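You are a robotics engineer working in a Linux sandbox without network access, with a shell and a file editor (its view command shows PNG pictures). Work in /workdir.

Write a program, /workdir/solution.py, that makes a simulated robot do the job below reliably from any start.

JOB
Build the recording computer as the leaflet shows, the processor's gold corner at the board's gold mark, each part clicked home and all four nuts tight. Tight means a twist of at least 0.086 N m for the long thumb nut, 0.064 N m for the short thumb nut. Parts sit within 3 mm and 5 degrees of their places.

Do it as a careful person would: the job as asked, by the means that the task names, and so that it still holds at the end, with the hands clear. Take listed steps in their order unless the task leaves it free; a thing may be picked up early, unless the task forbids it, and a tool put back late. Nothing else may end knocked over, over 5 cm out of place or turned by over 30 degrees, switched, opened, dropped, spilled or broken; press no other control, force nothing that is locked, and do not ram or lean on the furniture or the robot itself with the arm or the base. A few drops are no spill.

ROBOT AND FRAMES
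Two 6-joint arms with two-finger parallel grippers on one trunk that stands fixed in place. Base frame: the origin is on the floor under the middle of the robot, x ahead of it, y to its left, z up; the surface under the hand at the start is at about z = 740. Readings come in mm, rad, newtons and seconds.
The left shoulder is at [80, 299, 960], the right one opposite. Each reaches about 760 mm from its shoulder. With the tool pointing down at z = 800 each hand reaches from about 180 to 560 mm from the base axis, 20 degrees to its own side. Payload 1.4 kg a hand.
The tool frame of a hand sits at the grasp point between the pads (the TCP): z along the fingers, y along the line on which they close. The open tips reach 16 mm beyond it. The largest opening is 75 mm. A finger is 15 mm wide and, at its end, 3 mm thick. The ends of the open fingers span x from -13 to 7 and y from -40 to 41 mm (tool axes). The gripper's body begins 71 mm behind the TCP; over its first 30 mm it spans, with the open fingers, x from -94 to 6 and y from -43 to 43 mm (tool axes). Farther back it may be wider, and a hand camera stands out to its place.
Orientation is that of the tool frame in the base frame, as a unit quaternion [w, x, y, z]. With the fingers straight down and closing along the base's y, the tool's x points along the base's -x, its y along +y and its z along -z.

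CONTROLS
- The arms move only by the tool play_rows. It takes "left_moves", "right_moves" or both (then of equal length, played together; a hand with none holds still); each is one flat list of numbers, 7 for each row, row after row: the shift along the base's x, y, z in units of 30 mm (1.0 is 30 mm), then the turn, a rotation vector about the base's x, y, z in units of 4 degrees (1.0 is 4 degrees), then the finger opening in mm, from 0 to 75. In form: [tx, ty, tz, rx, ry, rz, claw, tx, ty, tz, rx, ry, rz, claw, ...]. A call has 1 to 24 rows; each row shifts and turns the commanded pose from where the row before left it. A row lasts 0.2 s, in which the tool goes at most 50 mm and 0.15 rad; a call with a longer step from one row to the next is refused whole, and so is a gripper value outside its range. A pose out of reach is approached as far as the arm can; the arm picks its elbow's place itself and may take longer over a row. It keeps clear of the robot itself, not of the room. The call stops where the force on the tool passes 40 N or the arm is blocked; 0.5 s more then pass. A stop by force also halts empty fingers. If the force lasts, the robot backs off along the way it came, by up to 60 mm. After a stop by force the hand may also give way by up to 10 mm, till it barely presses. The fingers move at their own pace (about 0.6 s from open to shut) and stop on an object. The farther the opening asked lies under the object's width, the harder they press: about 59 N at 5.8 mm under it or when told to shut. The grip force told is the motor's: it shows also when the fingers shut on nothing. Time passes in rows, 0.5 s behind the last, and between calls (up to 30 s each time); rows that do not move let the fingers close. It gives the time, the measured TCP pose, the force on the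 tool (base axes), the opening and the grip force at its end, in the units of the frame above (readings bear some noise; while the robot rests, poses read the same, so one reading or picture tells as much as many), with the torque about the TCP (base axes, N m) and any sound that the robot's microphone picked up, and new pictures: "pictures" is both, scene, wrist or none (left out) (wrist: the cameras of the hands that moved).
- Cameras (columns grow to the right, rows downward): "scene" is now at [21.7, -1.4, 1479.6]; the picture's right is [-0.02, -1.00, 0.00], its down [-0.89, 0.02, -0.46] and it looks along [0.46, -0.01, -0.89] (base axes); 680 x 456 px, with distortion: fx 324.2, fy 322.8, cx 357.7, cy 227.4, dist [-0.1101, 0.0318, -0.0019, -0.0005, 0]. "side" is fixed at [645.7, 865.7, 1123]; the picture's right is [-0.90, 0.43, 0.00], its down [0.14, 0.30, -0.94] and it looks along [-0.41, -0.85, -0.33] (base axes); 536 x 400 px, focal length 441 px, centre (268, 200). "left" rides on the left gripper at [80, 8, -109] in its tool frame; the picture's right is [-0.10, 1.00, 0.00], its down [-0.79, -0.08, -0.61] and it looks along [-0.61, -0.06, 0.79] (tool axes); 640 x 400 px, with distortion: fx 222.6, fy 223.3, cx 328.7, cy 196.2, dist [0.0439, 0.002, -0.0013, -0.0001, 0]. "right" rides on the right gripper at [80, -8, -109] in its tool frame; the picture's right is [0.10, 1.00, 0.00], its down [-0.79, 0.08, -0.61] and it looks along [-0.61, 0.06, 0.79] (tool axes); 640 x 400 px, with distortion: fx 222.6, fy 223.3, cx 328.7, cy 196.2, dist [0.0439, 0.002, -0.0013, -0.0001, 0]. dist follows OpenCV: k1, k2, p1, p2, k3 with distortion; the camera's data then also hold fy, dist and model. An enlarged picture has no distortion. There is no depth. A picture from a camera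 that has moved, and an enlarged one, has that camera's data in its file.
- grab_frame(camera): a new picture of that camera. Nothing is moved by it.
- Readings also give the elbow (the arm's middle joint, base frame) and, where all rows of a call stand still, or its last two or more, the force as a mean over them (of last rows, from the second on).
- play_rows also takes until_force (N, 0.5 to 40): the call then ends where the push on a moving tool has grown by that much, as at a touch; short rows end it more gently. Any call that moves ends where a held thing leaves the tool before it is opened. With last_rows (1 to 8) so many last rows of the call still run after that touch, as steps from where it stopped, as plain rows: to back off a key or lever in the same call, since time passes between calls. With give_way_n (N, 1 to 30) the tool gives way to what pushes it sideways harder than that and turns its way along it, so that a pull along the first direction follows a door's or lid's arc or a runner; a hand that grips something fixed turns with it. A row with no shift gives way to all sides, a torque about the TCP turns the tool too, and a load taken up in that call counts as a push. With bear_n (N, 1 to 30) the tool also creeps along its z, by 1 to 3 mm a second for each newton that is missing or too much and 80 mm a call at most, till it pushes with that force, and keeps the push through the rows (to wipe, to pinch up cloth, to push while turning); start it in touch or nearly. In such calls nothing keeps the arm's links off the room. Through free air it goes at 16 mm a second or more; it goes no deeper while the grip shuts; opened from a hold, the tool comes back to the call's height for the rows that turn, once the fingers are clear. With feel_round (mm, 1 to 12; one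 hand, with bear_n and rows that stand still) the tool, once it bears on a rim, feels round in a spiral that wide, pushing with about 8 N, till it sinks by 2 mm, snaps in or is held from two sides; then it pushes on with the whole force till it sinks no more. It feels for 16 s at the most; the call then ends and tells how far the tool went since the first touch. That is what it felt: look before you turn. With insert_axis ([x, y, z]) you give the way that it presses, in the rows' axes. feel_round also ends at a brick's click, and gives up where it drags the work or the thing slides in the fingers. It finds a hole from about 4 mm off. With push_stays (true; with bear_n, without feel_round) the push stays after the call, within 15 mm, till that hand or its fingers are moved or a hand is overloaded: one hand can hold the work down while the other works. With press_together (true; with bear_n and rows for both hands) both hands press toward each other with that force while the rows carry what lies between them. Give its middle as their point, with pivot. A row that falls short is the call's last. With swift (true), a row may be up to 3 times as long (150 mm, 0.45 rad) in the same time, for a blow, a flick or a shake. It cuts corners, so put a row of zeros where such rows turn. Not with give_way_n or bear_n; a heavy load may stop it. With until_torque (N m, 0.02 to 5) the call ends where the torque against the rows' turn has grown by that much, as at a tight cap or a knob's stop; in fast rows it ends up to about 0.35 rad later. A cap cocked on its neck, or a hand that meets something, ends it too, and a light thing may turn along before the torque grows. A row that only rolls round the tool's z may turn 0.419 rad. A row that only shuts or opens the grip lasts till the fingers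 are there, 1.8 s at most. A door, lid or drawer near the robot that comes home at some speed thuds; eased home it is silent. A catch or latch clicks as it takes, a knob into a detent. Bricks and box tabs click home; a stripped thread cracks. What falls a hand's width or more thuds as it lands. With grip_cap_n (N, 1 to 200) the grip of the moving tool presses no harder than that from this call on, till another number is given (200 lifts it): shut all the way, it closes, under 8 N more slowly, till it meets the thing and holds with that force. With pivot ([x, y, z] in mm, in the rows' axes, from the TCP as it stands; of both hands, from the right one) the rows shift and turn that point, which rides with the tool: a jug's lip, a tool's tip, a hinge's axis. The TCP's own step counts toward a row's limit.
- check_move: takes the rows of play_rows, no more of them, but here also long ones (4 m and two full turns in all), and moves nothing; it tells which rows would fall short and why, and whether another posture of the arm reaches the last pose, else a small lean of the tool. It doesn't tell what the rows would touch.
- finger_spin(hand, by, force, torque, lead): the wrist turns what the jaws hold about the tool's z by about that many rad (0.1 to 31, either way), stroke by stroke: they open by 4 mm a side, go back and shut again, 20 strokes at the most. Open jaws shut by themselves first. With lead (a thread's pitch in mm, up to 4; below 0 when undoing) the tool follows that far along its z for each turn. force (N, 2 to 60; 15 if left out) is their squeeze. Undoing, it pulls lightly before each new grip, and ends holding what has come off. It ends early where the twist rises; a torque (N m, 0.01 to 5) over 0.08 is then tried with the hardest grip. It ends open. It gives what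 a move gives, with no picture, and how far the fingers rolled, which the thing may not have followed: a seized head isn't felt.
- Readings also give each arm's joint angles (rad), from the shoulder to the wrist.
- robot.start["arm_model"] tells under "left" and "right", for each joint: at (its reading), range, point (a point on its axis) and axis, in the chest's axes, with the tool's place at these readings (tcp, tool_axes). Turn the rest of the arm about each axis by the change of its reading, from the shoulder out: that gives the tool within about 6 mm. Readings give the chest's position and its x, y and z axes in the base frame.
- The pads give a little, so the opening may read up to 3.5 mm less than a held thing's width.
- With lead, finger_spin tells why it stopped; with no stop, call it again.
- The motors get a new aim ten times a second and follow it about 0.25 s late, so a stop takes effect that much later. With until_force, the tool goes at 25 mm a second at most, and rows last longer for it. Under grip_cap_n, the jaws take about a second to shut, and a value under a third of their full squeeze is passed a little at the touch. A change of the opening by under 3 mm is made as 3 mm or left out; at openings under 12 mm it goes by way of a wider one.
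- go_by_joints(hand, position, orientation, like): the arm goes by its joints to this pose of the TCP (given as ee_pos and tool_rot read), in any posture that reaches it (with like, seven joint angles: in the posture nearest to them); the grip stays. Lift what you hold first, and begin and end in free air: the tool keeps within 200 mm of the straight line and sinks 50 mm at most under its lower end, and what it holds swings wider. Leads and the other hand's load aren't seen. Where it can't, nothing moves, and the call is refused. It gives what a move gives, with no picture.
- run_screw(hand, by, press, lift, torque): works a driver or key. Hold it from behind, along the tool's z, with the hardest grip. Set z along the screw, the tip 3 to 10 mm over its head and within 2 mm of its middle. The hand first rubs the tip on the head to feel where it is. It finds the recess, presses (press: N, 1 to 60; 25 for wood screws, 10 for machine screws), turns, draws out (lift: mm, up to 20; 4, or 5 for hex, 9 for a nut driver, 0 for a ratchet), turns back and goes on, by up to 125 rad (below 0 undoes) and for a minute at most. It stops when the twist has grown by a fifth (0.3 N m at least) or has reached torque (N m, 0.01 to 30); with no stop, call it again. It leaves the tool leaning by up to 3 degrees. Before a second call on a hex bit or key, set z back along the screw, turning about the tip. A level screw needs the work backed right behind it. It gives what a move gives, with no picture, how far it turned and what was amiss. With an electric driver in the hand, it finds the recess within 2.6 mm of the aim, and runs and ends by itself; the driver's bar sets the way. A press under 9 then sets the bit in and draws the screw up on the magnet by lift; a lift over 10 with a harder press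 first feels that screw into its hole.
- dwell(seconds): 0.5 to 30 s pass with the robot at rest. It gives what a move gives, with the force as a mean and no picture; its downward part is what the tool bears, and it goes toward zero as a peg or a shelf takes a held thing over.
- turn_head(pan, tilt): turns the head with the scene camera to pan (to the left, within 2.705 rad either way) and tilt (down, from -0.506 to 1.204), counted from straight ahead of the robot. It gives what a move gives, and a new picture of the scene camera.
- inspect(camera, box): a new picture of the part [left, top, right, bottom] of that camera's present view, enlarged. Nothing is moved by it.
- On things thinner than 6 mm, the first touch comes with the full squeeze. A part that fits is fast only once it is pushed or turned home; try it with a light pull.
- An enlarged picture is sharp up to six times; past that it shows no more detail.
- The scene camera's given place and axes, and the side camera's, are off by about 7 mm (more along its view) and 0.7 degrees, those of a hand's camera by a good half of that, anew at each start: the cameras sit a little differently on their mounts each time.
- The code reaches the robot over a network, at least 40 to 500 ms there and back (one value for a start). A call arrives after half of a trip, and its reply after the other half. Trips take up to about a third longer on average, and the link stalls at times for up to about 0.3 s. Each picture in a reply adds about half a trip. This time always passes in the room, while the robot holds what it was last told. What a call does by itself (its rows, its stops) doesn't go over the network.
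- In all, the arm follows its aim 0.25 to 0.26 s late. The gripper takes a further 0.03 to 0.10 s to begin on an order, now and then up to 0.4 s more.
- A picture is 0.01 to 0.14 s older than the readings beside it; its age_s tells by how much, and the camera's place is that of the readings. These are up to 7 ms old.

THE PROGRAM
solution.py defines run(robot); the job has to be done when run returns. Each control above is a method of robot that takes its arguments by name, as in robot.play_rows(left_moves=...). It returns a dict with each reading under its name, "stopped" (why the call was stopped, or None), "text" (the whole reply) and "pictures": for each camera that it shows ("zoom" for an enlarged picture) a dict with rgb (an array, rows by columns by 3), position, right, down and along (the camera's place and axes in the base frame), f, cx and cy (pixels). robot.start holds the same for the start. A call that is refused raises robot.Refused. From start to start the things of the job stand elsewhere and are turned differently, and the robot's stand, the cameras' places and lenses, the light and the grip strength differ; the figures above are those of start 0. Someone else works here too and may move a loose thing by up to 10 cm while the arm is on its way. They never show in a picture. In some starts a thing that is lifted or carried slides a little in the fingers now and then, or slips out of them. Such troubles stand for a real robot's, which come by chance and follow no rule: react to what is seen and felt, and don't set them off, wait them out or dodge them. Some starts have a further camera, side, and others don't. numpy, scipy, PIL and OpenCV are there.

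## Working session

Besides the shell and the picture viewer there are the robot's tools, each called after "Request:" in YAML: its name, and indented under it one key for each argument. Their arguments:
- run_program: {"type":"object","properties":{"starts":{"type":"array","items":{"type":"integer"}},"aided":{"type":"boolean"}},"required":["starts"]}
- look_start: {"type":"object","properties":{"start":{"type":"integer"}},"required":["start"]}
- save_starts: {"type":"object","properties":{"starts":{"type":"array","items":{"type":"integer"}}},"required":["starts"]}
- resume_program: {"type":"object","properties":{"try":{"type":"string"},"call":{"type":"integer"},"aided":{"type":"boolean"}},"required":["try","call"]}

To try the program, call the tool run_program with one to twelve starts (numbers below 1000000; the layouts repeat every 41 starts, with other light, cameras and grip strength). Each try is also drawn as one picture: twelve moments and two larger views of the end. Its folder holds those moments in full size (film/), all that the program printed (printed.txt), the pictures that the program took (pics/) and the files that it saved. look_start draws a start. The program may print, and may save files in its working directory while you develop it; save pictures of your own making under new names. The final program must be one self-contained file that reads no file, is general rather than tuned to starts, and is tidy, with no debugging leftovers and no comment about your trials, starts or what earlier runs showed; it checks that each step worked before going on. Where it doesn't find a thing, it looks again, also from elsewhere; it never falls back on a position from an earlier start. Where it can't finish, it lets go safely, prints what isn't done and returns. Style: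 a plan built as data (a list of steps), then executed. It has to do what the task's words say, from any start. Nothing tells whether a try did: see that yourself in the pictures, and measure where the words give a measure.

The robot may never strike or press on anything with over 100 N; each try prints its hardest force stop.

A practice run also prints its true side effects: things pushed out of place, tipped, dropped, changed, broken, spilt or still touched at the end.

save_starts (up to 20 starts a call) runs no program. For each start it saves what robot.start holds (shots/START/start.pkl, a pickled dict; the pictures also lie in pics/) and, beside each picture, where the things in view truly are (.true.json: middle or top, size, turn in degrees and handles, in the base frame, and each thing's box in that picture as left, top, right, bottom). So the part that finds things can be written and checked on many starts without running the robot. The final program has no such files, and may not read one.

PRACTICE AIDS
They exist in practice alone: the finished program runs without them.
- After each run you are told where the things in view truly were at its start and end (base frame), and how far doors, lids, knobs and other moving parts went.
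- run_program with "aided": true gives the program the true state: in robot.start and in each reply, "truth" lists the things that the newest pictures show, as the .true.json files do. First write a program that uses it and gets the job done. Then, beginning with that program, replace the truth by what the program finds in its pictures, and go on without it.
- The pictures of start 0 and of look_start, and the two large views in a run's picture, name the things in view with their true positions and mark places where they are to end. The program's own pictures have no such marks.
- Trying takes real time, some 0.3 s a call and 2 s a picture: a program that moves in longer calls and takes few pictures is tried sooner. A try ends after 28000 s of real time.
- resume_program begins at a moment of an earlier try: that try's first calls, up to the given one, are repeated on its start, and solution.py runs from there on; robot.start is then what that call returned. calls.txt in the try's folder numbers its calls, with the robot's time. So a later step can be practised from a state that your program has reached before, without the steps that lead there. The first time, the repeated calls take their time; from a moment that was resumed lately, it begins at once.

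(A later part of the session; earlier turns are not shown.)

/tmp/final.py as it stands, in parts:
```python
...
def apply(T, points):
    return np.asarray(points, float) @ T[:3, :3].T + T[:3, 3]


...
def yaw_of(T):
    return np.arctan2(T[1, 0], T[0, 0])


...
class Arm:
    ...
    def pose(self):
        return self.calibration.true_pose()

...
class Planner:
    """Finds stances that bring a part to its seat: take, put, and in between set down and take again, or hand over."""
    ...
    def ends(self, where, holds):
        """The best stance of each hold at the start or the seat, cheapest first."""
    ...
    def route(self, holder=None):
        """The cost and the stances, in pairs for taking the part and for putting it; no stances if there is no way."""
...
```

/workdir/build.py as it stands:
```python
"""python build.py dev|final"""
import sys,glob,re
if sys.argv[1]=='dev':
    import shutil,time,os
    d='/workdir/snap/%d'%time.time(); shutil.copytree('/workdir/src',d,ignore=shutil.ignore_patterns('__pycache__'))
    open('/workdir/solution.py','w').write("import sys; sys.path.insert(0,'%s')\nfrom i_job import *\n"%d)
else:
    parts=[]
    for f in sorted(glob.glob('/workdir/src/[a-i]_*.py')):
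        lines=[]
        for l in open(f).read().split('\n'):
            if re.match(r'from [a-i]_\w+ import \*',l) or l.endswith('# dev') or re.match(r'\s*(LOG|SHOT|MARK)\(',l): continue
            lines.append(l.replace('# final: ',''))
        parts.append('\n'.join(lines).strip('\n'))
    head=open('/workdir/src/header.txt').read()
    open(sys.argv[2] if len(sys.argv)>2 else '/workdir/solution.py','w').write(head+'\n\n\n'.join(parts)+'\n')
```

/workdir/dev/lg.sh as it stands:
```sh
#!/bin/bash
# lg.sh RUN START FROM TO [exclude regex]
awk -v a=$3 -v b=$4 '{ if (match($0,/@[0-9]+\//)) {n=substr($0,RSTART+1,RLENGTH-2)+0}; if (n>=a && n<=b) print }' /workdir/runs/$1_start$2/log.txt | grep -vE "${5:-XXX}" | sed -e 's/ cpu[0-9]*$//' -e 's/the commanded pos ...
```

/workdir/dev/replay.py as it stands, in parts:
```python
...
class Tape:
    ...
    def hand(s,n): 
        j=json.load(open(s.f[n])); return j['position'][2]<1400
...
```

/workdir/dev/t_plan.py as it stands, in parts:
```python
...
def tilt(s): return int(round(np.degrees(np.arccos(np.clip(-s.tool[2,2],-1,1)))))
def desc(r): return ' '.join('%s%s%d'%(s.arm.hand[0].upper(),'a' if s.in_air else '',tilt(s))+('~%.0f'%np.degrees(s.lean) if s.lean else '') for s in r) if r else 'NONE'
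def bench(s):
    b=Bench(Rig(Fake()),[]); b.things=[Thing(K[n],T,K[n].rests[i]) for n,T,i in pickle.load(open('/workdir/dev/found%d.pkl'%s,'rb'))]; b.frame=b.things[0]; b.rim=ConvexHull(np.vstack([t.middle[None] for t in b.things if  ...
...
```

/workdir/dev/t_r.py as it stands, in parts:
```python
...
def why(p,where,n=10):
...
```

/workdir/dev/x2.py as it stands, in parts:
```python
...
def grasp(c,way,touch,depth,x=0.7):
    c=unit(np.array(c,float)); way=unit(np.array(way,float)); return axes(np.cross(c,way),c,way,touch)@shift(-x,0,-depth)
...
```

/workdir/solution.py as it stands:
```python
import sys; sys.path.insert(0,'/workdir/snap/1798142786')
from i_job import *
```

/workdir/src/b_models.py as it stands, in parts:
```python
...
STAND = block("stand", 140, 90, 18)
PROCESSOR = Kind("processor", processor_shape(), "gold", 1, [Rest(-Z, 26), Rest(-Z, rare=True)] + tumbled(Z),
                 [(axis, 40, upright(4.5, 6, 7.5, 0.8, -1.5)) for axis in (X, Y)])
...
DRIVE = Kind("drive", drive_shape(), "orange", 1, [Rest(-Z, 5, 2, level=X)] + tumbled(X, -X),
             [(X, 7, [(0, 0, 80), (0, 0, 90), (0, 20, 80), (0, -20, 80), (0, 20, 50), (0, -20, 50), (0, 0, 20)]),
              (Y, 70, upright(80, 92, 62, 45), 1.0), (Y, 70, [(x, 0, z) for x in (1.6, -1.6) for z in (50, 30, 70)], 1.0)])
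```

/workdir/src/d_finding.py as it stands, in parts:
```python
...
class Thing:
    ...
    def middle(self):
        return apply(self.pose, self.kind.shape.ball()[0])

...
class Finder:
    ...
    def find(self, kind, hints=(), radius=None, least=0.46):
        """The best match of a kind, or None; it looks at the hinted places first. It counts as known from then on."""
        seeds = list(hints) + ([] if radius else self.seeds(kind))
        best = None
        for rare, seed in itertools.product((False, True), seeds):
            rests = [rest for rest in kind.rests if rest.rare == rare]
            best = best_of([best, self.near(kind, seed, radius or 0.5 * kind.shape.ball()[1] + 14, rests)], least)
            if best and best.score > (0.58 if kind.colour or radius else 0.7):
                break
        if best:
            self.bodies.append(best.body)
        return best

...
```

```bash
cd /workdir; sed -i 's/best.score > (0.58 if kind.colour or radius else 0.7)/best.score > (0.58 if radius else 0.62 if kind.colour else 0.7)/' src/d_finding.py; cd dev; cat > x.py <<'EOF'
from t_r import *
from t_plan import bench
b=bench(14); t=[t for t in b.things if t.kind is PROCESSOR][0]; print(t.middle,np.degrees(yaw_of(t.pose)),[ (x.kind.name,x.middle.round()) for x in b.things if x.kind in (DRIVE,STAND)])
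def g(s): 
    G=s.grasp.pose; return '%s w%.0f at %s dir %s cam %s tilt %s c%.1f'%(s.arm.hand[0],s.grasp.width,apply(G,[.7,0,12]).round(),G[:3,2].round(2),G[:3,0].round(1),tilt(s),s.cost+s.grasp.cost)
for least in (1,-2):
    p=Planner(b,t,b.frame.pose@PLAN[0].seat,3.5,least=least); c,r=p.route(); print(desc(r),c)
    for s in p.ends('start',p.holds)[:8]: print('A',g(s))
    for s in p.ends('seat',p.holds)[:8]: print('B',g(s))
why(p,'start',12)
EOF
python x.py; python pic.py 035:14:'o00*survey.jpg' 035:14:'o00*survey.jpg' >/dev/null; python tab.py 035 14 | head -5 | cut -c1-250
```

```text
[ 665.97 -166.27  769.07] -78.86968822304387 [('drive', array([ 675., -217.,  795.])), ('drive', array([ 682., -252.,  795.])), ('stand', array([ 673., -201.,  749.]))]
NONE inf
A r w40 at [0. 0. 8.] dir [ 0.    0.87 -0.5 ] cam [ 0.  -0.5 -0.9] tilt 60 c1.7
A r w40 at [0. 0. 6.] dir [ 0.    0.87 -0.5 ] cam [ 0.  -0.5 -0.9] tilt 60 c1.8
B l w40 at [0. 0. 8.] dir [ 0.  0. -1.] cam [1. 0. 0.] tilt 0 c0.4
B l w40 at [0. 0. 7.] dir [ 0.    0.26 -0.97] cam [ 0.  -1.  -0.3] tilt 15 c0.5
B l w40 at [0. 0. 8.] dir [ 0.26  0.   -0.97] cam [-1.   0.  -0.3] tilt 15 c0.5
B l w40 at [0. 0. 8.] dir [ 0.26  0.   -0.97] cam [1.  0.  0.3] tilt 15 c0.5
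B l w40 at [0. 0. 6.] dir [ 0.  0. -1.] cam [1. 0. 0.] tilt 0 c0.7
B l w40 at [0. 0. 8.] dir [ 0.5   0.   -0.87] cam [-0.9  0.  -0.5] tilt 30 c1.3
B l w40 at [0. 0. 8.] dir [ 0.    0.5  -0.87] cam [ 0.  -0.9 -0.5] tilt 30 c1.3
B l w40 at [0. 0. 7.] dir [ 0.5   0.   -0.87] cam [0.9 0.  0.5] tilt 30 c1.3
R45 R45 L0 L0 7.264747640690327
A r w40 at [0. 0. 8.] dir [ 0.    0.87 -0.5 ] cam [ 0.  -0.5 -0.9] tilt 60 c1.7
A r w40 at [0. 0. 6.] dir [ 0.    0.87 -0.5 ] cam [ 0.  -0.5 -0.9] tilt 60 c1.8
A r w40 at [0. 0. 4.] dir [ 0.    0.87 -0.5 ] cam [ 0.  -0.5 -0.9] tilt 60 c2.0
A r w40 at [0. 0. 1.] dir [ 0.    0.87 -0.5 ] cam [ 0.  -0.5 -0.9] tilt 60 c3.3
A r w40 at [0. 0. 4.] dir [ 0.    0.71 -0.71] cam [ 0.  -0.7 -0.7] tilt 45 c3.5
A r w40 at [0. 0. 6.] dir [ 0.    0.71 -0.71] cam [ 0.  -0.7 -0.7] tilt 45 c3.5
A r w40 at [0. 0. 7.] dir [ 0.    0.71 -0.71] cam [ 0.  -0.7 -0.7] tilt 45 c3.5
A r w40 at [ 0.  0. -2.] dir [ 0.    0.87 -0.5 ] cam [ 0.  -0.5 -0.9] tilt 60 c3.7
B l w40 at [0. 0. 8.] dir [ 0.  0. -1.] cam [1. 0. 0.] tilt 0 c0.4
B l w40 at [0. 0. 7.] dir [ 0.    0.26 -0.97] cam [ 0.  -1.  -0.3] tilt 15 c0.5
B l w40 at [0. 0. 8.] dir [ 0.26  0.   -0.97] cam [-1.   0.  -0.3] tilt 15 c0.5
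B l w40 at [0. 0. 8.] dir [ 0.26  0.   -0.97] cam [1.  0.  0.3] tilt 15 c0.5
B l w40 at [0. 0. 6.] dir [ 0.  0. -1.] cam [1. 0. 0.] tilt 0 c0.7
B l w40 at [0. 0. 8.] dir [ 0.5   0.   -0.87] cam [-0.9  0.  -0.5] tilt 30 c1.3
B l w40 at [0. 0. 8.] dir [ 0.    0.5  -0.87] cam [ 0.  -0.9 -0.5] tilt 30 c1.3
B l w40 at [0. 0. 7.] dir [ 0.5   0.   -0.87] cam [0.9 0.  0.5] tilt 30 c1.3
   r 60 yaw 11 room 0.82 top 0.72 gap 0.6 f-drive trunk 30 [0. 0. 8.] c0.8 t4.6 b0.0
   r 60 yaw 11 room 0.82 top 0.72 gap 0.4 f-drive trunk 30 [0. 0. 6.] c0.8 t5.1 b0.0
   r 60 yaw 11 room 0.82 top 0.72 gap 0.2 f-drive trunk 30 [0. 0. 4.] c0.8 t5.6 b0.0
   r 60 yaw 11 room 0.82 top 0.72 gap -0.4 f-drive trunk 30 [0. 0. 1.] c0.8 t6.8 b0.0
   r 60 yaw 11 room 0.82 top 0.72 gap -0.6 f-drive trunk 30 [ 0.  0. -2.] c0.8 tinf b0.0
   r 45 yaw 11 room 0.58 top 0.40 gap -0.7 f-drive trunk 30 [0. 0. 7.] c0.4 t4.0 b0.0
   r 45 yaw 11 room 0.58 top 0.40 gap -0.7 f-drive trunk 30 [0. 0. 6.] c0.4 t4.7 b0.0
   r 45 yaw 11 room 0.58 top 0.40 gap -0.7 f-drive trunk 30 [0. 0. 4.] c0.4 t6.0 b0.0
   r 45 yaw 11 room 0.58 top 0.41 gap -0.8 f-drive trunk 30 [0. 0. 1.] c0.4 tinf b0.0
   r 45 yaw 11 room 0.58 top 0.41 gap -0.8 f-drive trunk 30 [ 0.  0. -2.] c0.4 t6.9 b0.0
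10
```

View /workdir/v/s.png

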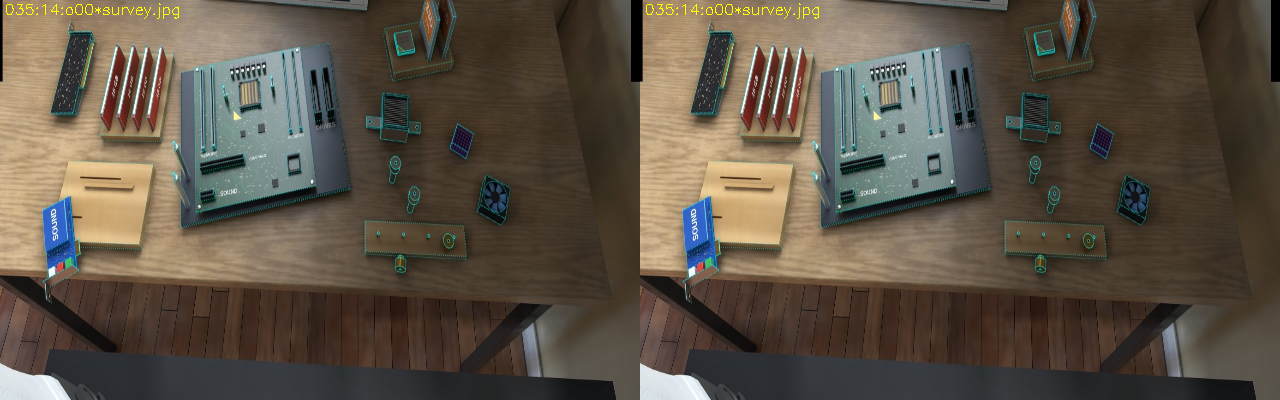

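```bash
cd /workdir; cp -r src src_040; python build.py dev; df -h /workdir | tail -1
```

```text
/dev/vda        252G   22G   61G  26% /
```

Request:
run_program:
  starts: [31,32,33,34,35,36,37,38,39,40,23,27]
  aided: true

```text
start 31: the program ran to its end; ended at 2663 s after 1477 calls; force stops 0; side effects: none; picture: runs/040_start31/film.png
truly, at the start (base frame, mm): open computer frame middle [350.0, 69.0, 791.0], turned -92.0 degrees; processor middle [481.0, -285.0, 769.0], turned -106.0 degrees; heat sink middle [393.0, -499.0, 760.0], turned -179.0 degrees; long thumb nut middle [251.0, -180.0, 763.0], turned 107.0 degrees; long thumb nut middle [354.0, -258.0, 763.0], turned -1.0 degrees; cooling fan middle [534.0, -175.0, 750.0], turned 25.0 degrees; memory stick middle [442.0, 392.0, 766.0], turned -91.0 degrees; memory stick middle [442.0, 358.0, 766.0], turned -91.0 degrees; memory stick middle [441.0, 326.0, 766.0], turned -91.0 degrees; memory stick middle [441.0, 294.0, 766.0], turned -91.0 degrees; chip cooler middle [334.0, -154.0, 750.0], turned 176.0 degrees; graphics card middle [450.0, 510.0, 752.0], turned -174.0 degrees; sound card middle [248.0, 509.0, 755.0], turned -117.0 degrees; short thumb nut middle [187.0, -322.0, 758.0], turned -65.0 degrees; short thumb nut middle [285.0, -363.0, 748.0], turned -18.0 degrees; drive middle [467.0, -335.0, 795.0], turned -106.0 degrees
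truly, at the end (base frame, mm): open computer frame middle [350.0, 69.0, 791.0], turned -92.0 degrees; processor middle [400.0, 85.0, 774.0], turned -92.0 degrees; heat sink middle [400.0, 86.0, 797.0], turned -92.0 degrees; long thumb nut middle [403.0, 137.0, 806.0], turned -31.0 degrees; long thumb nut middle [399.0, 33.0, 808.0], turned -46.0 degrees; cooling fan middle [400.0, 87.0, 823.0], turned -92.0 degrees; memory stick middle [389.0, -19.0, 786.0], turned -92.0 degrees; memory stick middle [390.0, 3.0, 786.0], turned -92.0 degrees; memory stick middle [395.0, 167.0, 786.0], turned -92.0 degrees; memory stick middle [396.0, 189.0, 786.0], turned -92.0 degrees; chip cooler middle [266.0, 8.0, 777.0], turned -92.0 degrees; graphics card middle [290.0, 151.0, 800.0], turned -92.0 degrees; sound card middle [247.0, 172.0, 800.0], turned -94.0 degrees; short thumb nut middle [253.0, 231.0, 841.0], turned -130.0 degrees; short thumb nut middle [298.0, 230.0, 841.0], turned 4.0 degrees; drive middle [375.0, -87.0, 803.0], turned 88.0 degrees
The computer is built.

start 32: the program ran to its end; ended at 2277 s after 1095 calls; force stops 0; side effects: none; picture: runs/040_start32/film.png
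truly, at the start (base frame, mm): open computer frame middle [314.0, 102.0, 791.0], turned -89.0 degrees; processor middle [468.0, -186.0, 769.0], turned -115.0 degrees; heat sink middle [330.0, -196.0, 760.0], turned -85.0 degrees; long thumb nut middle [180.0, -115.0, 763.0], turned -73.0 degrees; long thumb nut middle [249.0, -159.0, 763.0], turned 174.0 degrees; cooling fan middle [507.0, 7.0, 750.0], turned -18.0 degrees; memory stick middle [434.0, 453.0, 766.0], turned -81.0 degrees; memory stick middle [439.0, 419.0, 766.0], turned -81.0 degrees; memory stick middle [444.0, 388.0, 766.0], turned -81.0 degrees; memory stick middle [450.0, 356.0, 766.0], turned -81.0 degrees; chip cooler middle [491.0, 137.0, 750.0], turned -140.0 degrees; graphics card middle [342.0, 411.0, 754.0], turned -87.0 degrees; sound card middle [290.0, 567.0, 756.0], turned -29.0 degrees; drive middle [446.0, -233.0, 795.0], turned -115.0 degrees; drive middle [431.0, -266.0, 795.0], turned -115.0 degrees; card rack middle [247.0, 444.0, 750.0], turned -90.0 degrees
truly, at the end (base frame, mm): open computer frame middle [314.0, 102.0, 791.0], turned -89.0 degrees; processor middle [363.0, 121.0, 774.0], turned -89.0 degrees; heat sink middle [364.0, 120.0, 798.0], turned -89.0 degrees; long thumb nut middle [180.0, -115.0, 763.0], turned -73.0 degrees; long thumb nut middle [364.0, 68.0, 806.0], turned 145.0 degrees; cooling fan middle [364.0, 119.0, 823.0], turned 1.0 degrees; memory stick middle [353.0, 224.0, 786.0], turned -89.0 degrees; memory stick middle [354.0, 202.0, 786.0], turned -89.0 degrees; memory stick middle [356.0, 38.0, 786.0], turned -89.0 degrees; memory stick middle [357.0, 16.0, 786.0], turned -89.0 degrees; chip cooler middle [233.0, 37.0, 777.0], turned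 -179.0 degrees; graphics card middle [249.0, 181.0, 800.0], turned -89.0 degrees; sound card middle [290.0, 567.0, 756.0], turned -29.0 degrees; short thumb nut middle [182.0, -307.0, 758.0], turned 75.0 degrees; short thumb nut middle [253.0, 260.0, 841.0], turned -110.0 degrees; drive middle [346.0, -53.0, 803.0], turned -89.0 degrees
FAILED screw on long nut 1 the long nut cannot be brought to its place as it lies
FAILED click in the sound card the sound card cannot be brought to its place as it lies
FAILED screw on short nut 2 the short nut cannot be brought to its place as it lies
The computer is built.

start 33: the program ran to its end; ended at 2827 s after 1376 calls; force stops 0; side effects: none; picture: runs/040_start33/film.png
truly, at the start (base frame, mm): open computer frame middle [366.0, -42.0, 791.0], turned -95.0 degrees; processor middle [531.0, -364.0, 769.0], turned -114.0 degrees; heat sink middle [357.0, -346.0, 760.0], turned -47.0 degrees; long thumb nut middle [235.0, -341.0, 773.0], turned -83.0 degrees; long thumb nut middle [241.0, -390.0, 773.0], turned -83.0 degrees; cooling fan middle [472.0, -534.0, 750.0], turned -9.0 degrees; memory stick middle [486.0, 283.0, 766.0], turned -97.0 degrees; memory stick middle [481.0, 249.0, 766.0], turned -97.0 degrees; memory stick middle [477.0, 217.0, 766.0], turned -97.0 degrees; memory stick middle [473.0, 185.0, 766.0], turned -97.0 degrees; chip cooler middle [541.0, -268.0, 750.0], turned -131.0 degrees; graphics card middle [299.0, 267.0, 780.0], turned -89.0 degrees; sound card middle [427.0, 352.0, 748.0], turned -2.0 degrees; short thumb nut middle [215.0, -484.0, 749.0], turned 97.0 degrees; short thumb nut middle [353.0, -486.0, 748.0], turned -157.0 degrees; drive middle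 [510.0, -412.0, 795.0], turned -114.0 degrees
truly, at the end (base frame, mm): open computer frame middle [366.0, -42.0, 791.0], turned -95.0 degrees; processor middle [417.0, -29.0, 774.0], turned -95.0 degrees; heat sink middle [417.0, -28.0, 797.0], turned -96.0 degrees; long thumb nut middle [422.0, 23.0, 806.0], turned -164.0 degrees; long thumb nut middle [413.0, -81.0, 808.0], turned -4.0 degrees; cooling fan middle [417.0, -27.0, 823.0], turned 175.0 degrees; memory stick middle [400.0, -132.0, 786.0], turned -95.0 degrees; memory stick middle [402.0, -110.0, 786.0], turned -95.0 degrees; memory stick middle [416.0, 54.0, 786.0], turned -95.0 degrees; memory stick middle [418.0, 75.0, 786.0], turned -95.0 degrees; chip cooler middle [278.0, -99.0, 777.0], turned -4.0 degrees; graphics card middle [310.0, 44.0, 800.0], turned -95.0 degrees; sound card middle [268.0, 66.0, 800.0], turned -97.0 degrees; short thumb nut middle [277.0, 125.0, 841.0], turned 84.0 degrees; short thumb nut middle [322.0, 121.0, 841.0], turned 158.0 degrees; drive middle [382.0, -199.0, 803.0], turned 85.0 degrees
The computer is built.

start 34: the program ran to its end; ended at 2827 s after 1535 calls; force stops 0; side effects: none; picture: runs/040_start34/film.png
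truly, at the start (base frame, mm): open computer frame middle [468.0, 67.0, 791.0], turned -97.0 degrees; processor middle [562.0, -304.0, 769.0], turned -72.0 degrees; heat sink middle [427.0, -265.0, 760.0], turned -86.0 degrees; long thumb nut middle [500.0, -219.0, 763.0], turned 38.0 degrees; long thumb nut middle [340.0, -245.0, 773.0], turned -89.0 degrees; cooling fan middle [370.0, -472.0, 750.0], turned 98.0 degrees; memory stick middle [553.0, 387.0, 766.0], turned -90.0 degrees; memory stick middle [553.0, 353.0, 766.0], turned -90.0 degrees; memory stick middle [553.0, 321.0, 766.0], turned -90.0 degrees; memory stick middle [554.0, 289.0, 766.0], turned -90.0 degrees; chip cooler middle [666.0, -127.0, 750.0], turned 76.0 degrees; graphics card middle [396.0, 398.0, 780.0], turned -92.0 degrees; sound card middle [579.0, 470.0, 748.0], turned 21.0 degrees; short thumb nut middle [341.0, -295.0, 758.0], turned -89.0 degrees; short thumb nut middle [352.0, -401.0, 748.0], turned -17.0 degrees; drive middle [578.0, -354.0, 795.0], turned -72.0 degrees
truly, at the end (base frame, mm): open computer frame middle [469.0, 68.0, 791.0], turned -97.0 degrees; processor middle [520.0, 79.0, 774.0], turned -97.0 degrees; heat sink middle [520.0, 81.0, 797.0], turned -98.0 degrees; long thumb nut middle [514.0, 28.0, 808.0], turned -159.0 degrees; long thumb nut middle [527.0, 131.0, 806.0], turned -135.0 degrees; cooling fan middle [520.0, 81.0, 823.0], turned 83.0 degrees; memory stick middle [499.0, -23.0, 786.0], turned -97.0 degrees; memory stick middle [502.0, -1.0, 787.0], turned -97.0 degrees; memory stick middle [523.0, 162.0, 786.0], turned -98.0 degrees; memory stick middle [525.0, 183.0, 786.0], turned -98.0 degrees; chip cooler middle [379.0, 15.0, 777.0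], turned 82.0 degrees; graphics card middle [416.0, 156.0, 800.0], turned -98.0 degrees; sound card middle [375.0, 180.0, 800.0], turned -99.0 degrees; short thumb nut middle [431.0, 233.0, 841.0], turned 154.0 degrees; short thumb nut middle [387.0, 238.0, 841.0], turned 110.0 degrees; drive middle [479.0, -90.0, 803.0], turned 83.0 degrees
The computer is built.

start 35: the program ran to its end; ended at 2095 s after 1243 calls; force stops 0; side effects: none; picture: runs/040_start35/film.png
truly, at the start (base frame, mm): open computer frame middle [358.0, 98.0, 791.0], turned -98.0 degrees; processor middle [525.0, -179.0, 769.0], turned -83.0 degrees; heat sink middle [383.0, -198.0, 760.0], turned -74.0 degrees; long thumb nut middle [244.0, -191.0, 773.0], turned -95.0 degrees; long thumb nut middle [255.0, -121.0, 763.0], turned 76.0 degrees; cooling fan middle [530.0, -423.0, 750.0], turned 157.0 degrees; memory stick middle [481.0, 463.0, 766.0], turned -78.0 degrees; memory stick middle [488.0, 429.0, 766.0], turned -78.0 degrees; memory stick middle [495.0, 398.0, 766.0], turned -78.0 degrees; memory stick middle [501.0, 367.0, 766.0], turned -78.0 degrees; chip cooler middle [570.0, 110.0, 750.0], turned 1.0 degrees; graphics card middle [316.0, 458.0, 780.0], turned -93.0 degrees; sound card middle [218.0, 487.0, 760.0], turned 43.0 degrees; short thumb nut middle [299.0, -171.0, 748.0], turned 147.0 degrees; short thumb nut middle [451.0, -380.0, 748.0], turned 159.0 degrees; drive middle [531.0, -231.0, 795.0], turned -83.0 degrees
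truly, at the end (base frame, mm): open computer frame middle [358.0, 98.0, 791.0], turned -98.0 degrees; processor middle [409.0, 109.0, 774.0], turned -98.0 degrees; heat sink middle [409.0, 111.0, 797.0], turned -98.0 degrees; long thumb nut middle [403.0, 58.0, 808.0], turned -70.0 degrees; long thumb nut middle [417.0, 161.0, 806.0], turned 176.0 degrees; cooling fan middle [409.0, 111.0, 823.0], turned -97.0 degrees; memory stick middle [388.0, 8.0, 786.0], turned -98.0 degrees; memory stick middle [391.0, 29.0, 786.0], turned -97.0 degrees; memory stick middle [412.0, 192.0, 786.0], turned -98.0 degrees; memory stick middle [415.0, 214.0, 786.0], turned -98.0 degrees; chip cooler middle [268.0, 46.0, 777.0], turned -98.0 degrees; graphics card middle [306.0, 186.0, 800.0], turned -98.0 degrees; sound card middle [265.0, 211.0, 801.0], turned -99.0 degrees; short thumb nut middle [321.0, 264.0, 841.0], turned -150.0 degrees; short thumb nut middle [277.0, 269.0, 841.0], turned -117.0 degrees; drive middle [367.0, -59.0, 803.0], turned 82.0 degrees
The computer is built.

start 36: the program ran to its end; ended at 2148 s after 1228 calls; force stops 0; side effects: none; picture: runs/040_start36/film.png
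truly, at the start (base frame, mm): open computer frame middle [386.0, 22.0, 791.0], turned -83.0 degrees; processor middle [592.0, -309.0, 769.0], turned -97.0 degrees; heat sink middle [391.0, -379.0, 760.0], turned -82.0 degrees; long thumb nut middle [349.0, -239.0, 763.0], turned -95.0 degrees; long thumb nut middle [223.0, -348.0, 763.0], turned -73.0 degrees; cooling fan middle [513.0, -486.0, 750.0], turned -58.0 degrees; memory stick middle [501.0, 379.0, 766.0], turned -68.0 degrees; memory stick middle [514.0, 347.0, 766.0], turned -68.0 degrees; memory stick middle [526.0, 318.0, 766.0], turned -68.0 degrees; memory stick middle [538.0, 288.0, 766.0], turned -68.0 degrees; chip cooler middle [488.0, -333.0, 750.0], turned -27.0 degrees; graphics card middle [344.0, 364.0, 780.0], turned -95.0 degrees; sound card middle [287.0, 388.0, 779.0], turned -95.0 degrees; short thumb nut middle [312.0, -363.0, 748.0], turned 77.0 degrees; short thumb nut middle [255.0, -395.0, 758.0], turned -90.0 degrees; drive middle [586.0, -360.0, 795.0], turned -97.0 degrees
truly, at the end (base frame, mm): open computer frame middle [386.0, 22.0, 791.0], turned -83.0 degrees; processor middle [433.0, 46.0, 774.0], turned -83.0 degrees; heat sink middle [434.0, 45.0, 797.0], turned -83.0 degrees; long thumb nut middle [440.0, -6.0, 806.0], turned -107.0 degrees; long thumb nut middle [427.0, 98.0, 808.0], turned 9.0 degrees; cooling fan middle [434.0, 44.0, 823.0], turned -83.0 degrees; memory stick middle [412.0, 148.0, 786.0], turned -83.0 degrees; memory stick middle [415.0, 126.0, 786.0], turned -83.0 degrees; memory stick middle [435.0, -36.0, 786.0], turned -83.0 degrees; memory stick middle [438.0, -58.0, 786.0], turned -83.0 degrees; chip cooler middle [313.0, -52.0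, 777.0], turned 7.0 degrees; graphics card middle [313.0, 94.0, 801.0], turned -83.0 degrees; sound card middle [268.0, 107.0, 801.0], turned -84.0 degrees; short thumb nut middle [308.0, 172.0, 841.0], turned -121.0 degrees; short thumb nut middle [264.0, 167.0, 841.0], turned -49.0 degrees; drive middle [432.0, -100.0, 803.0], turned 97.0 degrees
The computer is built.

start 37: the program ran to its end; ended at 2294 s after 1307 calls; force stops 0; side effects: none; picture: runs/040_start37/film.png
truly, at the start (base frame, mm): open computer frame middle [360.0, 112.0, 791.0], turned -99.0 degrees; processor middle [585.0, -192.0, 769.0], turned -98.0 degrees; heat sink middle [336.0, -181.0, 760.0], turned -98.0 degrees; long thumb nut middle [407.0, -181.0, 763.0], turned -108.0 degrees; long thumb nut middle [231.0, -208.0, 773.0], turned -92.0 degrees; cooling fan middle [468.0, -338.0, 750.0], turned 144.0 degrees; memory stick middle [547.0, 451.0, 766.0], turned -94.0 degrees; memory stick middle [544.0, 417.0, 766.0], turned -94.0 degrees; memory stick middle [542.0, 385.0, 766.0], turned -94.0 degrees; memory stick middle [540.0, 353.0, 766.0], turned -94.0 degrees; chip cooler middle [475.0, -199.0, 750.0], turned 106.0 degrees; graphics card middle [341.0, 471.0, 780.0], turned -95.0 degrees; sound card middle [392.0, 535.0, 757.0], turned -94.0 degrees; short thumb nut middle [366.0, -306.0, 748.0], turned 112.0 degrees; short thumb nut middle [297.0, -289.0, 748.0], turned -108.0 degrees; drive middle [579.0, -244.0, 795.0], turned -98.0 degrees
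truly, at the end (base frame, mm): open computer frame middle [360.0, 112.0, 791.0], turned -99.0 degrees; processor middle [411.0, 122.0, 774.0], turned -99.0 degrees; heat sink middle [411.0, 124.0, 797.0], turned -98.0 degrees; long thumb nut middle [419.0, 174.0, 806.0], turned -177.0 degrees; long thumb nut middle [404.0, 71.0, 808.0], turned -94.0 degrees; cooling fan middle [411.0, 124.0, 823.0], turned -8.0 degrees; memory stick middle [388.0, 21.0, 786.0], turned -99.0 degrees; memory stick middle [391.0, 43.0, 786.0], turned -98.0 degrees; memory stick middle [416.0, 205.0, 786.0], turned -99.0 degrees; memory stick middle [419.0, 226.0, 786.0], turned -99.0 degrees; chip cooler middle [269.0, 61.0, 777.0], turned -9.0 degrees; graphics card middle [309.0, 201.0, 800.0], turned -99.0 degrees; sound card middle [269.0, 226.0, 800.0], turned -100.0 degrees; short thumb nut middle [281.0, 285.0, 841.0], turned 11.0 degrees; short thumb nut middle [326.0, 278.0, 841.0], turned 47.0 degrees; drive middle [306.0, -276.0, 743.0], turned 178.0 degrees
FAILED click in drive 2 the right arm did not get there
The computer is built.

start 38: the program ran to its end; ended at 2479 s after 1385 calls; force stops 0; side effects: none; picture: runs/040_start38/film.png
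truly, at the start (base frame, mm): open computer frame middle [430.0, 33.0, 791.0], turned -90.0 degrees; processor middle [646.0, -312.0, 769.0], turned -98.0 degrees; heat sink middle [472.0, -305.0, 760.0], turned 19.0 degrees; long thumb nut middle [368.0, -212.0, 763.0], turned -106.0 degrees; long thumb nut middle [310.0, -327.0, 773.0], turned -92.0 degrees; cooling fan middle [447.0, -479.0, 750.0], turned 176.0 degrees; memory stick middle [527.0, 350.0, 766.0], turned -91.0 degrees; memory stick middle [526.0, 316.0, 766.0], turned -91.0 degrees; memory stick middle [525.0, 284.0, 766.0], turned -91.0 degrees; memory stick middle [525.0, 252.0, 766.0], turned -91.0 degrees; chip cooler middle [495.0, -195.0, 750.0], turned -119.0 degrees; graphics card middle [532.0, 448.0, 752.0], turned 179.0 degrees; sound card middle [277.0, 367.0, 755.0], turned -87.0 degrees; short thumb nut middle [318.0, -432.0, 758.0], turned 1.0 degrees; short thumb nut middle [518.0, -380.0, 748.0], turned 96.0 degrees; drive middle [639.0, -364.0, 795.0], turned -98.0 degrees
truly, at the end (base frame, mm): open computer frame middle [430.0, 32.0, 791.0], turned -90.0 degrees; processor middle [479.0, 50.0, 774.0], turned -90.0 degrees; heat sink middle [479.0, 52.0, 797.0], turned 90.0 degrees; long thumb nut middle [479.0, 103.0, 806.0], turned -2.0 degrees; long thumb nut middle [480.0, -1.0, 808.0], turned 145.0 degrees; cooling fan middle [479.0, 52.0, 823.0], turned -90.0 degrees; memory stick middle [472.0, -53.0, 786.0], turned -90.0 degrees; memory stick middle [472.0, -31.0, 786.0], turned -90.0 degrees; memory stick middle [471.0, 133.0, 786.0], turned -90.0 degrees; memory stick middle [471.0, 155.0, 786.0], turned -90.0 degrees; chip cooler middle [348.0, -32.0,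 777.0], turned 1.0 degrees; graphics card middle [366.0, 112.0, 800.0], turned -90.0 degrees; sound card middle [323.0, 131.0, 801.0], turned -91.0 degrees; short thumb nut middle [326.0, 191.0, 841.0], turned -180.0 degrees; short thumb nut middle [371.0, 191.0, 841.0], turned -159.0 degrees; drive middle [461.0, -122.0, 803.0], turned 91.0 degrees
The computer is built.

start 39: the program ran to its end; ended at 2417 s after 1360 calls; force stops 0; side effects: none; picture: runs/040_start39/film.png
truly, at the start (base frame, mm): open computer frame middle [425.0, -6.0, 791.0], turned -94.0 degrees; processor middle [557.0, -344.0, 769.0], turned -86.0 degrees; heat sink middle [535.0, -258.0, 760.0], turned -180.0 degrees; long thumb nut middle [295.0, -242.0, 773.0], turned -1.0 degrees; long thumb nut middle [309.0, -310.0, 773.0], turned -96.0 degrees; cooling fan middle [405.0, -388.0, 750.0], turned 29.0 degrees; memory stick middle [555.0, 342.0, 766.0], turned -93.0 degrees; memory stick middle [553.0, 308.0, 766.0], turned -93.0 degrees; memory stick middle [552.0, 276.0, 766.0], turned -93.0 degrees; memory stick middle [550.0, 244.0, 766.0], turned -93.0 degrees; chip cooler middle [646.0, 29.0, 750.0], turned -153.0 degrees; graphics card middle [379.0, 367.0, 780.0], turned -78.0 degrees; sound card middle [496.0, 497.0, 748.0], turned -98.0 degrees; short thumb nut middle [255.0, -401.0, 749.0], turned -97.0 degrees; short thumb nut middle [468.0, -473.0, 748.0], turned 39.0 degrees; drive middle [561.0, -396.0, 795.0], turned -86.0 degrees
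truly, at the end (base frame, mm): open computer frame middle [424.0, -5.0, 791.0], turned -94.0 degrees; processor middle [475.0, 9.0, 774.0], turned -94.0 degrees; heat sink middle [475.0, 11.0, 797.0], turned -94.0 degrees; long thumb nut middle [479.0, 61.0, 806.0], turned 149.0 degrees; long thumb nut middle [472.0, -42.0, 808.0], turned -175.0 degrees; cooling fan middle [475.0, 11.0, 823.0], turned -4.0 degrees; memory stick middle [460.0, -94.0, 786.0], turned -94.0 degrees; memory stick middle [462.0, -72.0, 786.0], turned -94.0 degrees; memory stick middle [473.0, 92.0, 786.0], turned -94.0 degrees; memory stick middle [474.0, 114.0, 786.0], turned -94.0 degrees; chip cooler middle [338.0, -64.0, 777.0], turned 176.0 degrees; graphics card middle [367.0, 79.0, 800.0], turned -94.0 degrees; sound card middle [325.0, 101.0, 800.0], turned -95.0 degrees; short thumb nut middle [332.0, 160.0, 841.0], turned 155.0 degrees; short thumb nut middle [377.0, 157.0, 841.0], turned -152.0 degrees; drive middle [444.0, -162.0, 803.0], turned 86.0 degrees
The computer is built.

start 40: the program ran to its end; ended at 2061 s after 1238 calls; force stops 0; side effects: none; picture: runs/040_start40/film.png
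truly, at the start (base frame, mm): open computer frame middle [346.0, -32.0, 791.0], turned -100.0 degrees; processor middle [445.0, -382.0, 769.0], turned -68.0 degrees; heat sink middle [328.0, -323.0, 760.0], turned -93.0 degrees; long thumb nut middle [259.0, -315.0, 763.0], turned 159.0 degrees; long thumb nut middle [263.0, -377.0, 763.0], turned 151.0 degrees; cooling fan middle [244.0, -513.0, 750.0], turned 93.0 degrees; memory stick middle [427.0, 348.0, 766.0], turned -96.0 degrees; memory stick middle [423.0, 314.0, 766.0], turned -96.0 degrees; memory stick middle [420.0, 282.0, 766.0], turned -96.0 degrees; memory stick middle [417.0, 251.0, 766.0], turned -96.0 degrees; chip cooler middle [554.0, -245.0, 750.0], turned -45.0 degrees; graphics card middle [286.0, 312.0, 780.0], turned -87.0 degrees; sound card middle [208.0, 409.0, 757.0], turned -106.0 degrees; short thumb nut middle [311.0, -428.0, 748.0], turned 25.0 degrees; short thumb nut middle [362.0, -533.0, 748.0], turned -73.0 degrees; drive middle [465.0, -430.0, 795.0], turned -68.0 degrees
truly, at the end (base frame, mm): open computer frame middle [346.0, -31.0, 791.0], turned -100.0 degrees; processor middle [398.0, -23.0, 774.0], turned -100.0 degrees; heat sink middle [398.0, -21.0, 797.0], turned -100.0 degrees; long thumb nut middle [407.0, 29.0, 806.0], turned 159.0 degrees; long thumb nut middle [390.0, -74.0, 808.0], turned 15.0 degrees; cooling fan middle [398.0, -20.0, 823.0], turned 170.0 degrees; memory stick middle [373.0, -123.0, 786.0], turned -100.0 degrees; memory stick middle [376.0, -102.0, 786.0], turned -100.0 degrees; memory stick middle [404.0, 60.0, 786.0], turned -100.0 degrees; memory stick middle [408.0, 82.0, 786.0], turned -100.0 degrees; chip cooler middle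 [254.0, -81.0, 777.0], turned -10.0 degrees; graphics card middle [298.0, 59.0, 800.0], turned -100.0 degrees; sound card middle [258.0, 86.0, 801.0], turned -101.0 degrees; short thumb nut middle [316.0, 135.0, 841.0], turned -166.0 degrees; short thumb nut middle [272.0, 143.0, 841.0], turned -84.0 degrees; drive middle [349.0, -189.0, 803.0], turned 80.0 degrees
The computer is built.

start 23: the program ran to its end; ended at 2775 s after 1418 calls; force stops 0; side effects: none; picture: runs/040_start23/film.png
truly, at the start (base frame, mm): open computer frame middle [349.0, 48.0, 791.0], turned 2.0 degrees; processor middle [430.0, -282.0, 769.0], turned -84.0 degrees; heat sink middle [291.0, -171.0, 760.0], turned -75.0 degrees; long thumb nut middle [173.0, -159.0, 763.0], turned 35.0 degrees; long thumb nut middle [219.0, -277.0, 773.0], turned 103.0 degrees; cooling fan middle [569.0, -228.0, 750.0], turned 3.0 degrees; memory stick middle [481.0, 412.0, 766.0], turned -93.0 degrees; memory stick middle [479.0, 377.0, 766.0], turned -93.0 degrees; memory stick middle [478.0, 346.0, 766.0], turned -93.0 degrees; memory stick middle [476.0, 314.0, 766.0], turned -93.0 degrees; chip cooler middle [444.0, -176.0, 750.0], turned 164.0 degrees; graphics card middle [278.0, 420.0, 780.0], turned -81.0 degrees; sound card middle [416.0, 246.0, 748.0], turned -2.0 degrees; short thumb nut middle [346.0, -269.0, 748.0], turned 145.0 degrees; short thumb nut middle [348.0, -369.0, 748.0], turned -155.0 degrees; drive middle [436.0, -334.0, 795.0], turned -84.0 degrees
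truly, at the end (base frame, mm): open computer frame middle [350.0, 47.0, 791.0], turned 2.0 degrees; processor middle [329.0, 96.0, 774.0], turned 2.0 degrees; heat sink middle [331.0, 97.0, 798.0], turned -178.0 degrees; long thumb nut middle [173.0, -159.0, 763.0], turned 35.0 degrees; long thumb nut middle [381.0, 98.0, 806.0], turned 77.0 degrees; cooling fan middle [331.0, 97.0, 823.0], turned 1.0 degrees; memory stick middle [226.0, 83.0, 786.0], turned -178.0 degrees; memory stick middle [248.0, 85.0, 786.0], turned -178.0 degrees; memory stick middle [412.0, 92.0, 786.0], turned -178.0 degrees; memory stick middle [434.0, 93.0, 786.0], turned -178.0 degrees; chip cooler middle [417.0, -32.0, 777.0], turned -88.0 degrees; graphics card middle [278.0, 420.0, 780.0], turned -81.0 degrees; sound card middle [255.0, -64.0, 800.0], turned 1.0 degrees; short thumb nut middle [195.0, -63.0, 841.0], turned 111.0 degrees; short thumb nut middle [193.0, -18.0, 841.0], turned -48.0 degrees; drive middle [475.0, 82.0, 803.0], turned -178.0 degrees
FAILED screw on long nut 1 the long nut cannot be brought to its place as it lies
FAILED click in the graphics card the graphics card cannot be brought to its place as it lies
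The computer is built.

start 27: the program ran to its end; ended at 137 s after 69 calls; force stops 0; side effects: none; picture: runs/040_start27/film.png
truly, at the start (base frame, mm): open computer frame middle [382.0, 12.0, 791.0], turned -3.0 degrees; processor middle [537.0, -324.0, 769.0], turned -118.0 degrees; heat sink middle [314.0, -363.0, 760.0], turned -85.0 degrees; long thumb nut middle [295.0, -213.0, 763.0], turned -83.0 degrees; long thumb nut middle [206.0, -155.0, 763.0], turned -56.0 degrees; cooling fan middle [403.0, -557.0, 750.0], turned -139.0 degrees; memory stick middle [425.0, 315.0, 766.0], turned -70.0 degrees; memory stick middle [437.0, 283.0, 766.0], turned -70.0 degrees; memory stick middle [448.0, 253.0, 766.0], turned -70.0 degrees; memory stick middle [459.0, 223.0, 766.0], turned -70.0 degrees; chip cooler middle [329.0, -489.0, 750.0], turned -100.0 degrees; graphics card middle [376.0, 439.0, 760.0], turned -17.0 degrees; sound card middle [235.0, 407.0, 779.0], turned -101.0 degrees; short thumb nut middle [174.0, -336.0, 758.0], turned -71.0 degrees; short thumb nut middle [182.0, -468.0, 748.0], turned -132.0 degrees; drive middle [512.0, -370.0, 795.0], turned -118.0 degrees
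truly, at the end (base frame, mm): open computer frame middle [382.0, 12.0, 791.0], turned -3.0 degrees; processor middle [537.0, -324.0, 769.0], turned -118.0 degrees; heat sink middle [314.0, -363.0, 760.0], turned -85.0 degrees; long thumb nut middle [295.0, -213.0, 763.0], turned -83.0 degrees; long thumb nut middle [206.0, -155.0, 763.0], turned -56.0 degrees; cooling fan middle [403.0, -557.0, 750.0], turned -139.0 degrees; memory stick middle [425.0, 315.0, 766.0], turned -70.0 degrees; memory stick middle [437.0, 283.0, 766.0], turned -70.0 degrees; memory stick middle [448.0, 253.0, 766.0], turned -70.0 degrees; memory stick middle [459.0, 223.0, 766.0], turned -70.0 degrees; chip cooler middle [329.0, -489.0, 750.0], turned -100.0 degrees; graphics card middle [376.0, 439.0, 760.0], turned -17.0 degrees; sound card middle [235.0, 407.0, 779.0], turned -101.0 degrees; short thumb nut middle [174.0, -336.0, 758.0], turned -71.0 degrees; short thumb nut middle [182.0, -468.0, 748.0], turned -132.0 degrees; drive middle [512.0, -370.0, 795.0], turned -118.0 degrees
Given up: the right arm did not get there. Not done: seat the processor, seat the heat sink, screw on long nut 1, screw on long nut 2, bring the frame into easy reach, click in the fan, click in memory stick 1, click in memory stick 2, click in memory stick 3, click in memory stick 4, click in the chip cooler, click in the graphics card, click in the sound card, screw on short nut 1, screw on short nut 2, click in drive 1, click in drive 2.
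```

```bash
cd /workdir; python dev/tab.py 040 | cut -c1-330
```

```text
23 processor @61 <r0-r0-r0-r0> ii
23 long nut 1 @344 <>  !351(is not as it was seen) <l36-l8-l37-l45>  !394(was not caught) <l35-l45-l0-l0>  !427(needs another grasp) <>  !427(cannot be brought to its place as ) FAILED
23 fan @432 <r30-r30> ii*16 
23 graphics card @764 <>  !769(is not as it was seen) <>  !802(cannot be brought to its place as ) <>  !806(cannot be brought to its place as ) <>  !810(cannot be brought to its place as ) FAILED
23 short nut 1 @1091 <r0-r0> ii
31 processor @49 <r15-r15> ii
31 fan @432 <r15-r15> iiiiiiii !685(the fan does not go home) <r16-r16-r30-r30> i*20 
32 long nut 1 @297 <r30-r30>  !302(is not as it was seen) <r53-r45-l0-l0>  !335(is not as it was seen) <>  !367(is not as it was seen) <>  !394(cannot be brought to its place as ) FAILED
32 fan @397 <l15-l15> ii*16 
32 memory stick 3 @587 <l1-l0> ii*12 
32 sound card @759 <>  !765(cannot be brought to its place as ) <>  !769(cannot be brought to its place as ) <>  !773(cannot be brought to its place as ) <>  !777(cannot be brought to its place as ) FAILED
32 short nut 1 @779 <r41-r30-l53-l37>  !785(is not as it was seen) <r30-r30-l0-l0> i
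32 short nut 2 @935 <>  !940(cannot be brought to its place as ) <>  !944(cannot be brought to its place as ) <>  !948(cannot be brought to its place as ) <>  !952(cannot be brought to its place as ) FAILED
32 drive 1 @999 <r0-r0> issi*9 
33 memory stick 2 @538 <l30-l30> isiiiii*24 
33 memory stick 4 @710 <l30-l30> ii*24 
34 memory stick 4 @632 <l30-l30> iisiisisiii !903(does not go home) <l42-l43> i*16 
34 drive 1 @1429 <r15-r15>  !1435(the drive needs another grasp) <r30-r30> i*12 
35 long nut 1 @178 <l0-l0>  !201(has left the hand) <l0-l0> i
36 heat sink @134 <r15-r15>  !138(the heat sink is not as it was see) <r15-r15> i
36 short nut 2 @951 <r15-r15> ii
37 processor @56 <r15-r15-r15-r15>  !61(the processor is not as it was see) <r30-r30> i
37 memory stick 1 @530 <l16-l15> ii*12 
37 short nut 1 @839 <l37-l37> si !980(the left arm did not get there) 
37 short nut 2 @1002 <r0-r0-l0-l0> ii
37 drive 2 @1235 <r15-r15>  !1262(the right arm did not get there) <r17-r15>  !1276(the right arm did not get there) <r18-r15>  !1283(the right arm did not get there) <r17-r15>  !1296(the right arm did not get there) FAILED
38 heat sink @96 <r29-r30>  !100(the heat sink is not as it was see) <r30-r30> i
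38 memory stick 4 @620 <l30-l30> isisisiii*20 
39 heat sink @144 <r15-r15>  !147(the heat sink is not as it was see) <r15-r15> i
39 long nut 2 @370 <r0-r0> iii
39 fan @553 <r15-r15> ii*16 
40 long nut 1 @149 <r0-r0> i !204(the left arm did not get there) 
40 graphics card @723 <l0-l0> isi*9 
```

```bash
cd /workdir; W=200 dev/lg.sh 040 27 25 70 look | cut -c1-230 | tail -22; tail -5 runs/040_start27/texts.txt | cut -c1-330;  echo; W=200 dev/lg.sh 040 37 1235 1300 "look|frame" | cut -c1-200 | head -50; awk '$1>=1235' runs/040_start37/texts.txt | cut -c1-300 | head
```

```text
survey [('sound card', (0.55))] missing ['short nut', 'short nut'] @30/8
 travel left 13 [330. 330. 950.] tilt 0 @30/8
 travel left 9 [420. 400. 930.] tilt 17 @36/46
 travel left 12 [360. 200. 930.] tilt 0 @38/51
 travel left 8 [330. 330. 950.] tilt 0 @40/55
 travel left 14 [ 215. 560. 1000.] tilt 9 @42/58
 travel right 13 [ 330. -330. 950.] tilt 0 @43/62
 travel right 9 [ 420. -400. 930.] tilt 17 @49/67
 travel right 12 [ 360. -200. 930.] tilt 0 @51/72
 travel right 8 [ 330. -330. 950.] tilt 0 @53/76
 travel right 14 [ 215. -560. 1000.] tilt 9 @55/79
 travel left 21 [235.5 360.4 904.9] tilt 0 @56/83
 sight sound card [((0.72), (0.74))] 9.1 [0.4 1.4 0.1|-1.8 0.1 -0.0]
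 travel left 46 [ 250.5 -199.2 841.6] tilt 40 @59/88
 travel left 39 [ 215. 560. 1000.] tilt 9 @62/100
 travel right 29 [ 211.5 -288.1 935. ] tilt 0 @64/122
 drift [-0.1 -0.3 2.0|3.0 -2.5 2.4] [-1.1 -0.5 -0.6] out of reach
 travel right 29 [ 215. -560. 1000.] tilt 9 @67/130
66 right hand out of reach, approached as far as the arm can: row 5 (row 5: the arm would meet the robot's body; short by 3.0 mm and 0.035 rad)

===== click in drive 2 @1235/2180
route 4.1 ['r15', 'r15'] @1235/2180
 travel right 27 [ 576.1 -246.6 877.8] tilt 15 @1235/2180
 sight drive [((0.82), (0.83))] 5 [0.2 -0.0 -0.2|0.6 -0.3 -0.7]
 sight drive [((0.8), (0.81))] 5 [0.0 -0.0 -0.0|0.1 -0.0 0.3]
 approach 59 75.0 [ 2.7 -0.3 0.4] [-0.1 -0.6 0.1|-0.8 -0.4 0.2]
 grip right 69.1 70 F [-3.6 0.2 -0.3] [-0.1 -0.1 0.1|0.5 0.5 0.1] @1252/2213
 hold 0.65 0.65 [-0.1 -0.0 0.2|-0.3 -0.1 -0.5] [-0.0 -0.1 0.2|-0.2 -0.1 -0.6]
 travel right 32 [365.9 -44.3 864.2] tilt 15 @1255/2214
 views 0.67 [0.0 -0.0 -0.1|-0.0 0.5 -0.2]
 hold 0.74 0.76 [-0.1 -0.5 0.2|-1.2 0.0 -0.7] [-0.0 -0.4 0.4|-0.8 -0.2 -0.7]
 miss 10.56 [0.6 0.0 0.4|-1.3 0.5 26.0]
 drift [-0.9 -1.2 0.8|-1.4 -3.7 12.7] [-0.9 4.5 16.6]
TROUBLE Trouble the right arm did not get there @1262/2228
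route 3.9 ['r17', 'r15'] @1262/2228
 travel right 4 [365.9 -44.7 864.1] tilt 15 @1263/2228
 views 0.66 [0.0 -0.0 -0.0|-0.4 0.4 -0.2]
 hold 0.71 0.74 [-0.2 -0.4 0.1|-1.4 0.3 -0.4] [-0.2 -0.4 0.2|-1.2 0.3 -0.5]
 miss 11.66 [0.5 -0.2 0.3|-2.4 -0.2 28.1]
 views 0.64 [0.0 -0.0 0.0|-0.1 0.5 -0.2]
 hold 0.68 0.68 [-0.3 -0.5 0.2|-1.2 0.3 -0.7] [-0.3 -0.5 0.1|-1.2 0.3 -0.7]
 miss 10.19 [-2.4 -0.7 0.1|-2.4 -7.5 15.7]
 drift [-2.1 -1.7 0.3|-3.2 -7.4 14.5] [-2.6 5.3 20.1]
TROUBLE Trouble the right arm did not get there @1276/2244
route 6.9 ['r18', 'r15'] @1276/2244
 travel right 6 [365.9 -44.7 864.2] tilt 15 @1277/2244
 views 0.70 [0.0 -0.0 0.1|-0.5 0.3 -0.2]
 hold 0.76 0.76 [-0.3 -0.4 0.2|-0.8 0.2 -0.8] [-0.3 -0.4 0.2|-0.8 0.3 -0.9]
 miss 9.61 [0.5 -0.1 -0.1|-1.7 1.0 23.5]
 drift [-0.9 -1.3 0.6|-0.7 -5.0 12.9] [-5.1 2. 17.9]
TROUBLE Trouble the right arm did not get there @1283/2256
route 9.9 ['r17', 'r15'] @1283/2256
 travel right 4 [366. -44.5 863.9] tilt 15 @1284/2256
 views 0.67 [0.0 -0.0 -0.0|-0.2 0.6 -0.2]
 hold 0.72 0.75 [-0.2 -0.5 0.1|-1.2 0.2 -0.7] [-0.0 -0.4 0.3|-0.8 -0.1 -0.8]
 miss 11.04 [0.3 -0.4 0.7|-2.2 0.7 26.3]
 views 0.61 [0.1 -0.0 0.0|-0.2 0.3 -0.2]
 hold 0.69 0.69 [-0.3 -0.4 0.1|-1.1 0.3 -0.7] [-0.2 -0.5 0.1|-1.1 0.3 -0.7]
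 miss 9.31 [-1.7 -0.4 -0.1|-3.7 -5.3 16.1]
 drift [-2.8 -0.9 0.1|-4.5 -9.8 13.8] [-4.1 0.4 14.3]
TROUBLE Trouble the right arm did not get there @1296/2273
FAILED click in drive 2 @1296/2273
 travel right 33 [ 340. -280. 830.3] tilt 0 @1296/2273
 hold 0.73 0.73 [-0.0 0.1 0.1|-0.2 -0.0 -0.5] [-0.0 0.0 0.1|-0.2 -0.1 -0.5]
```

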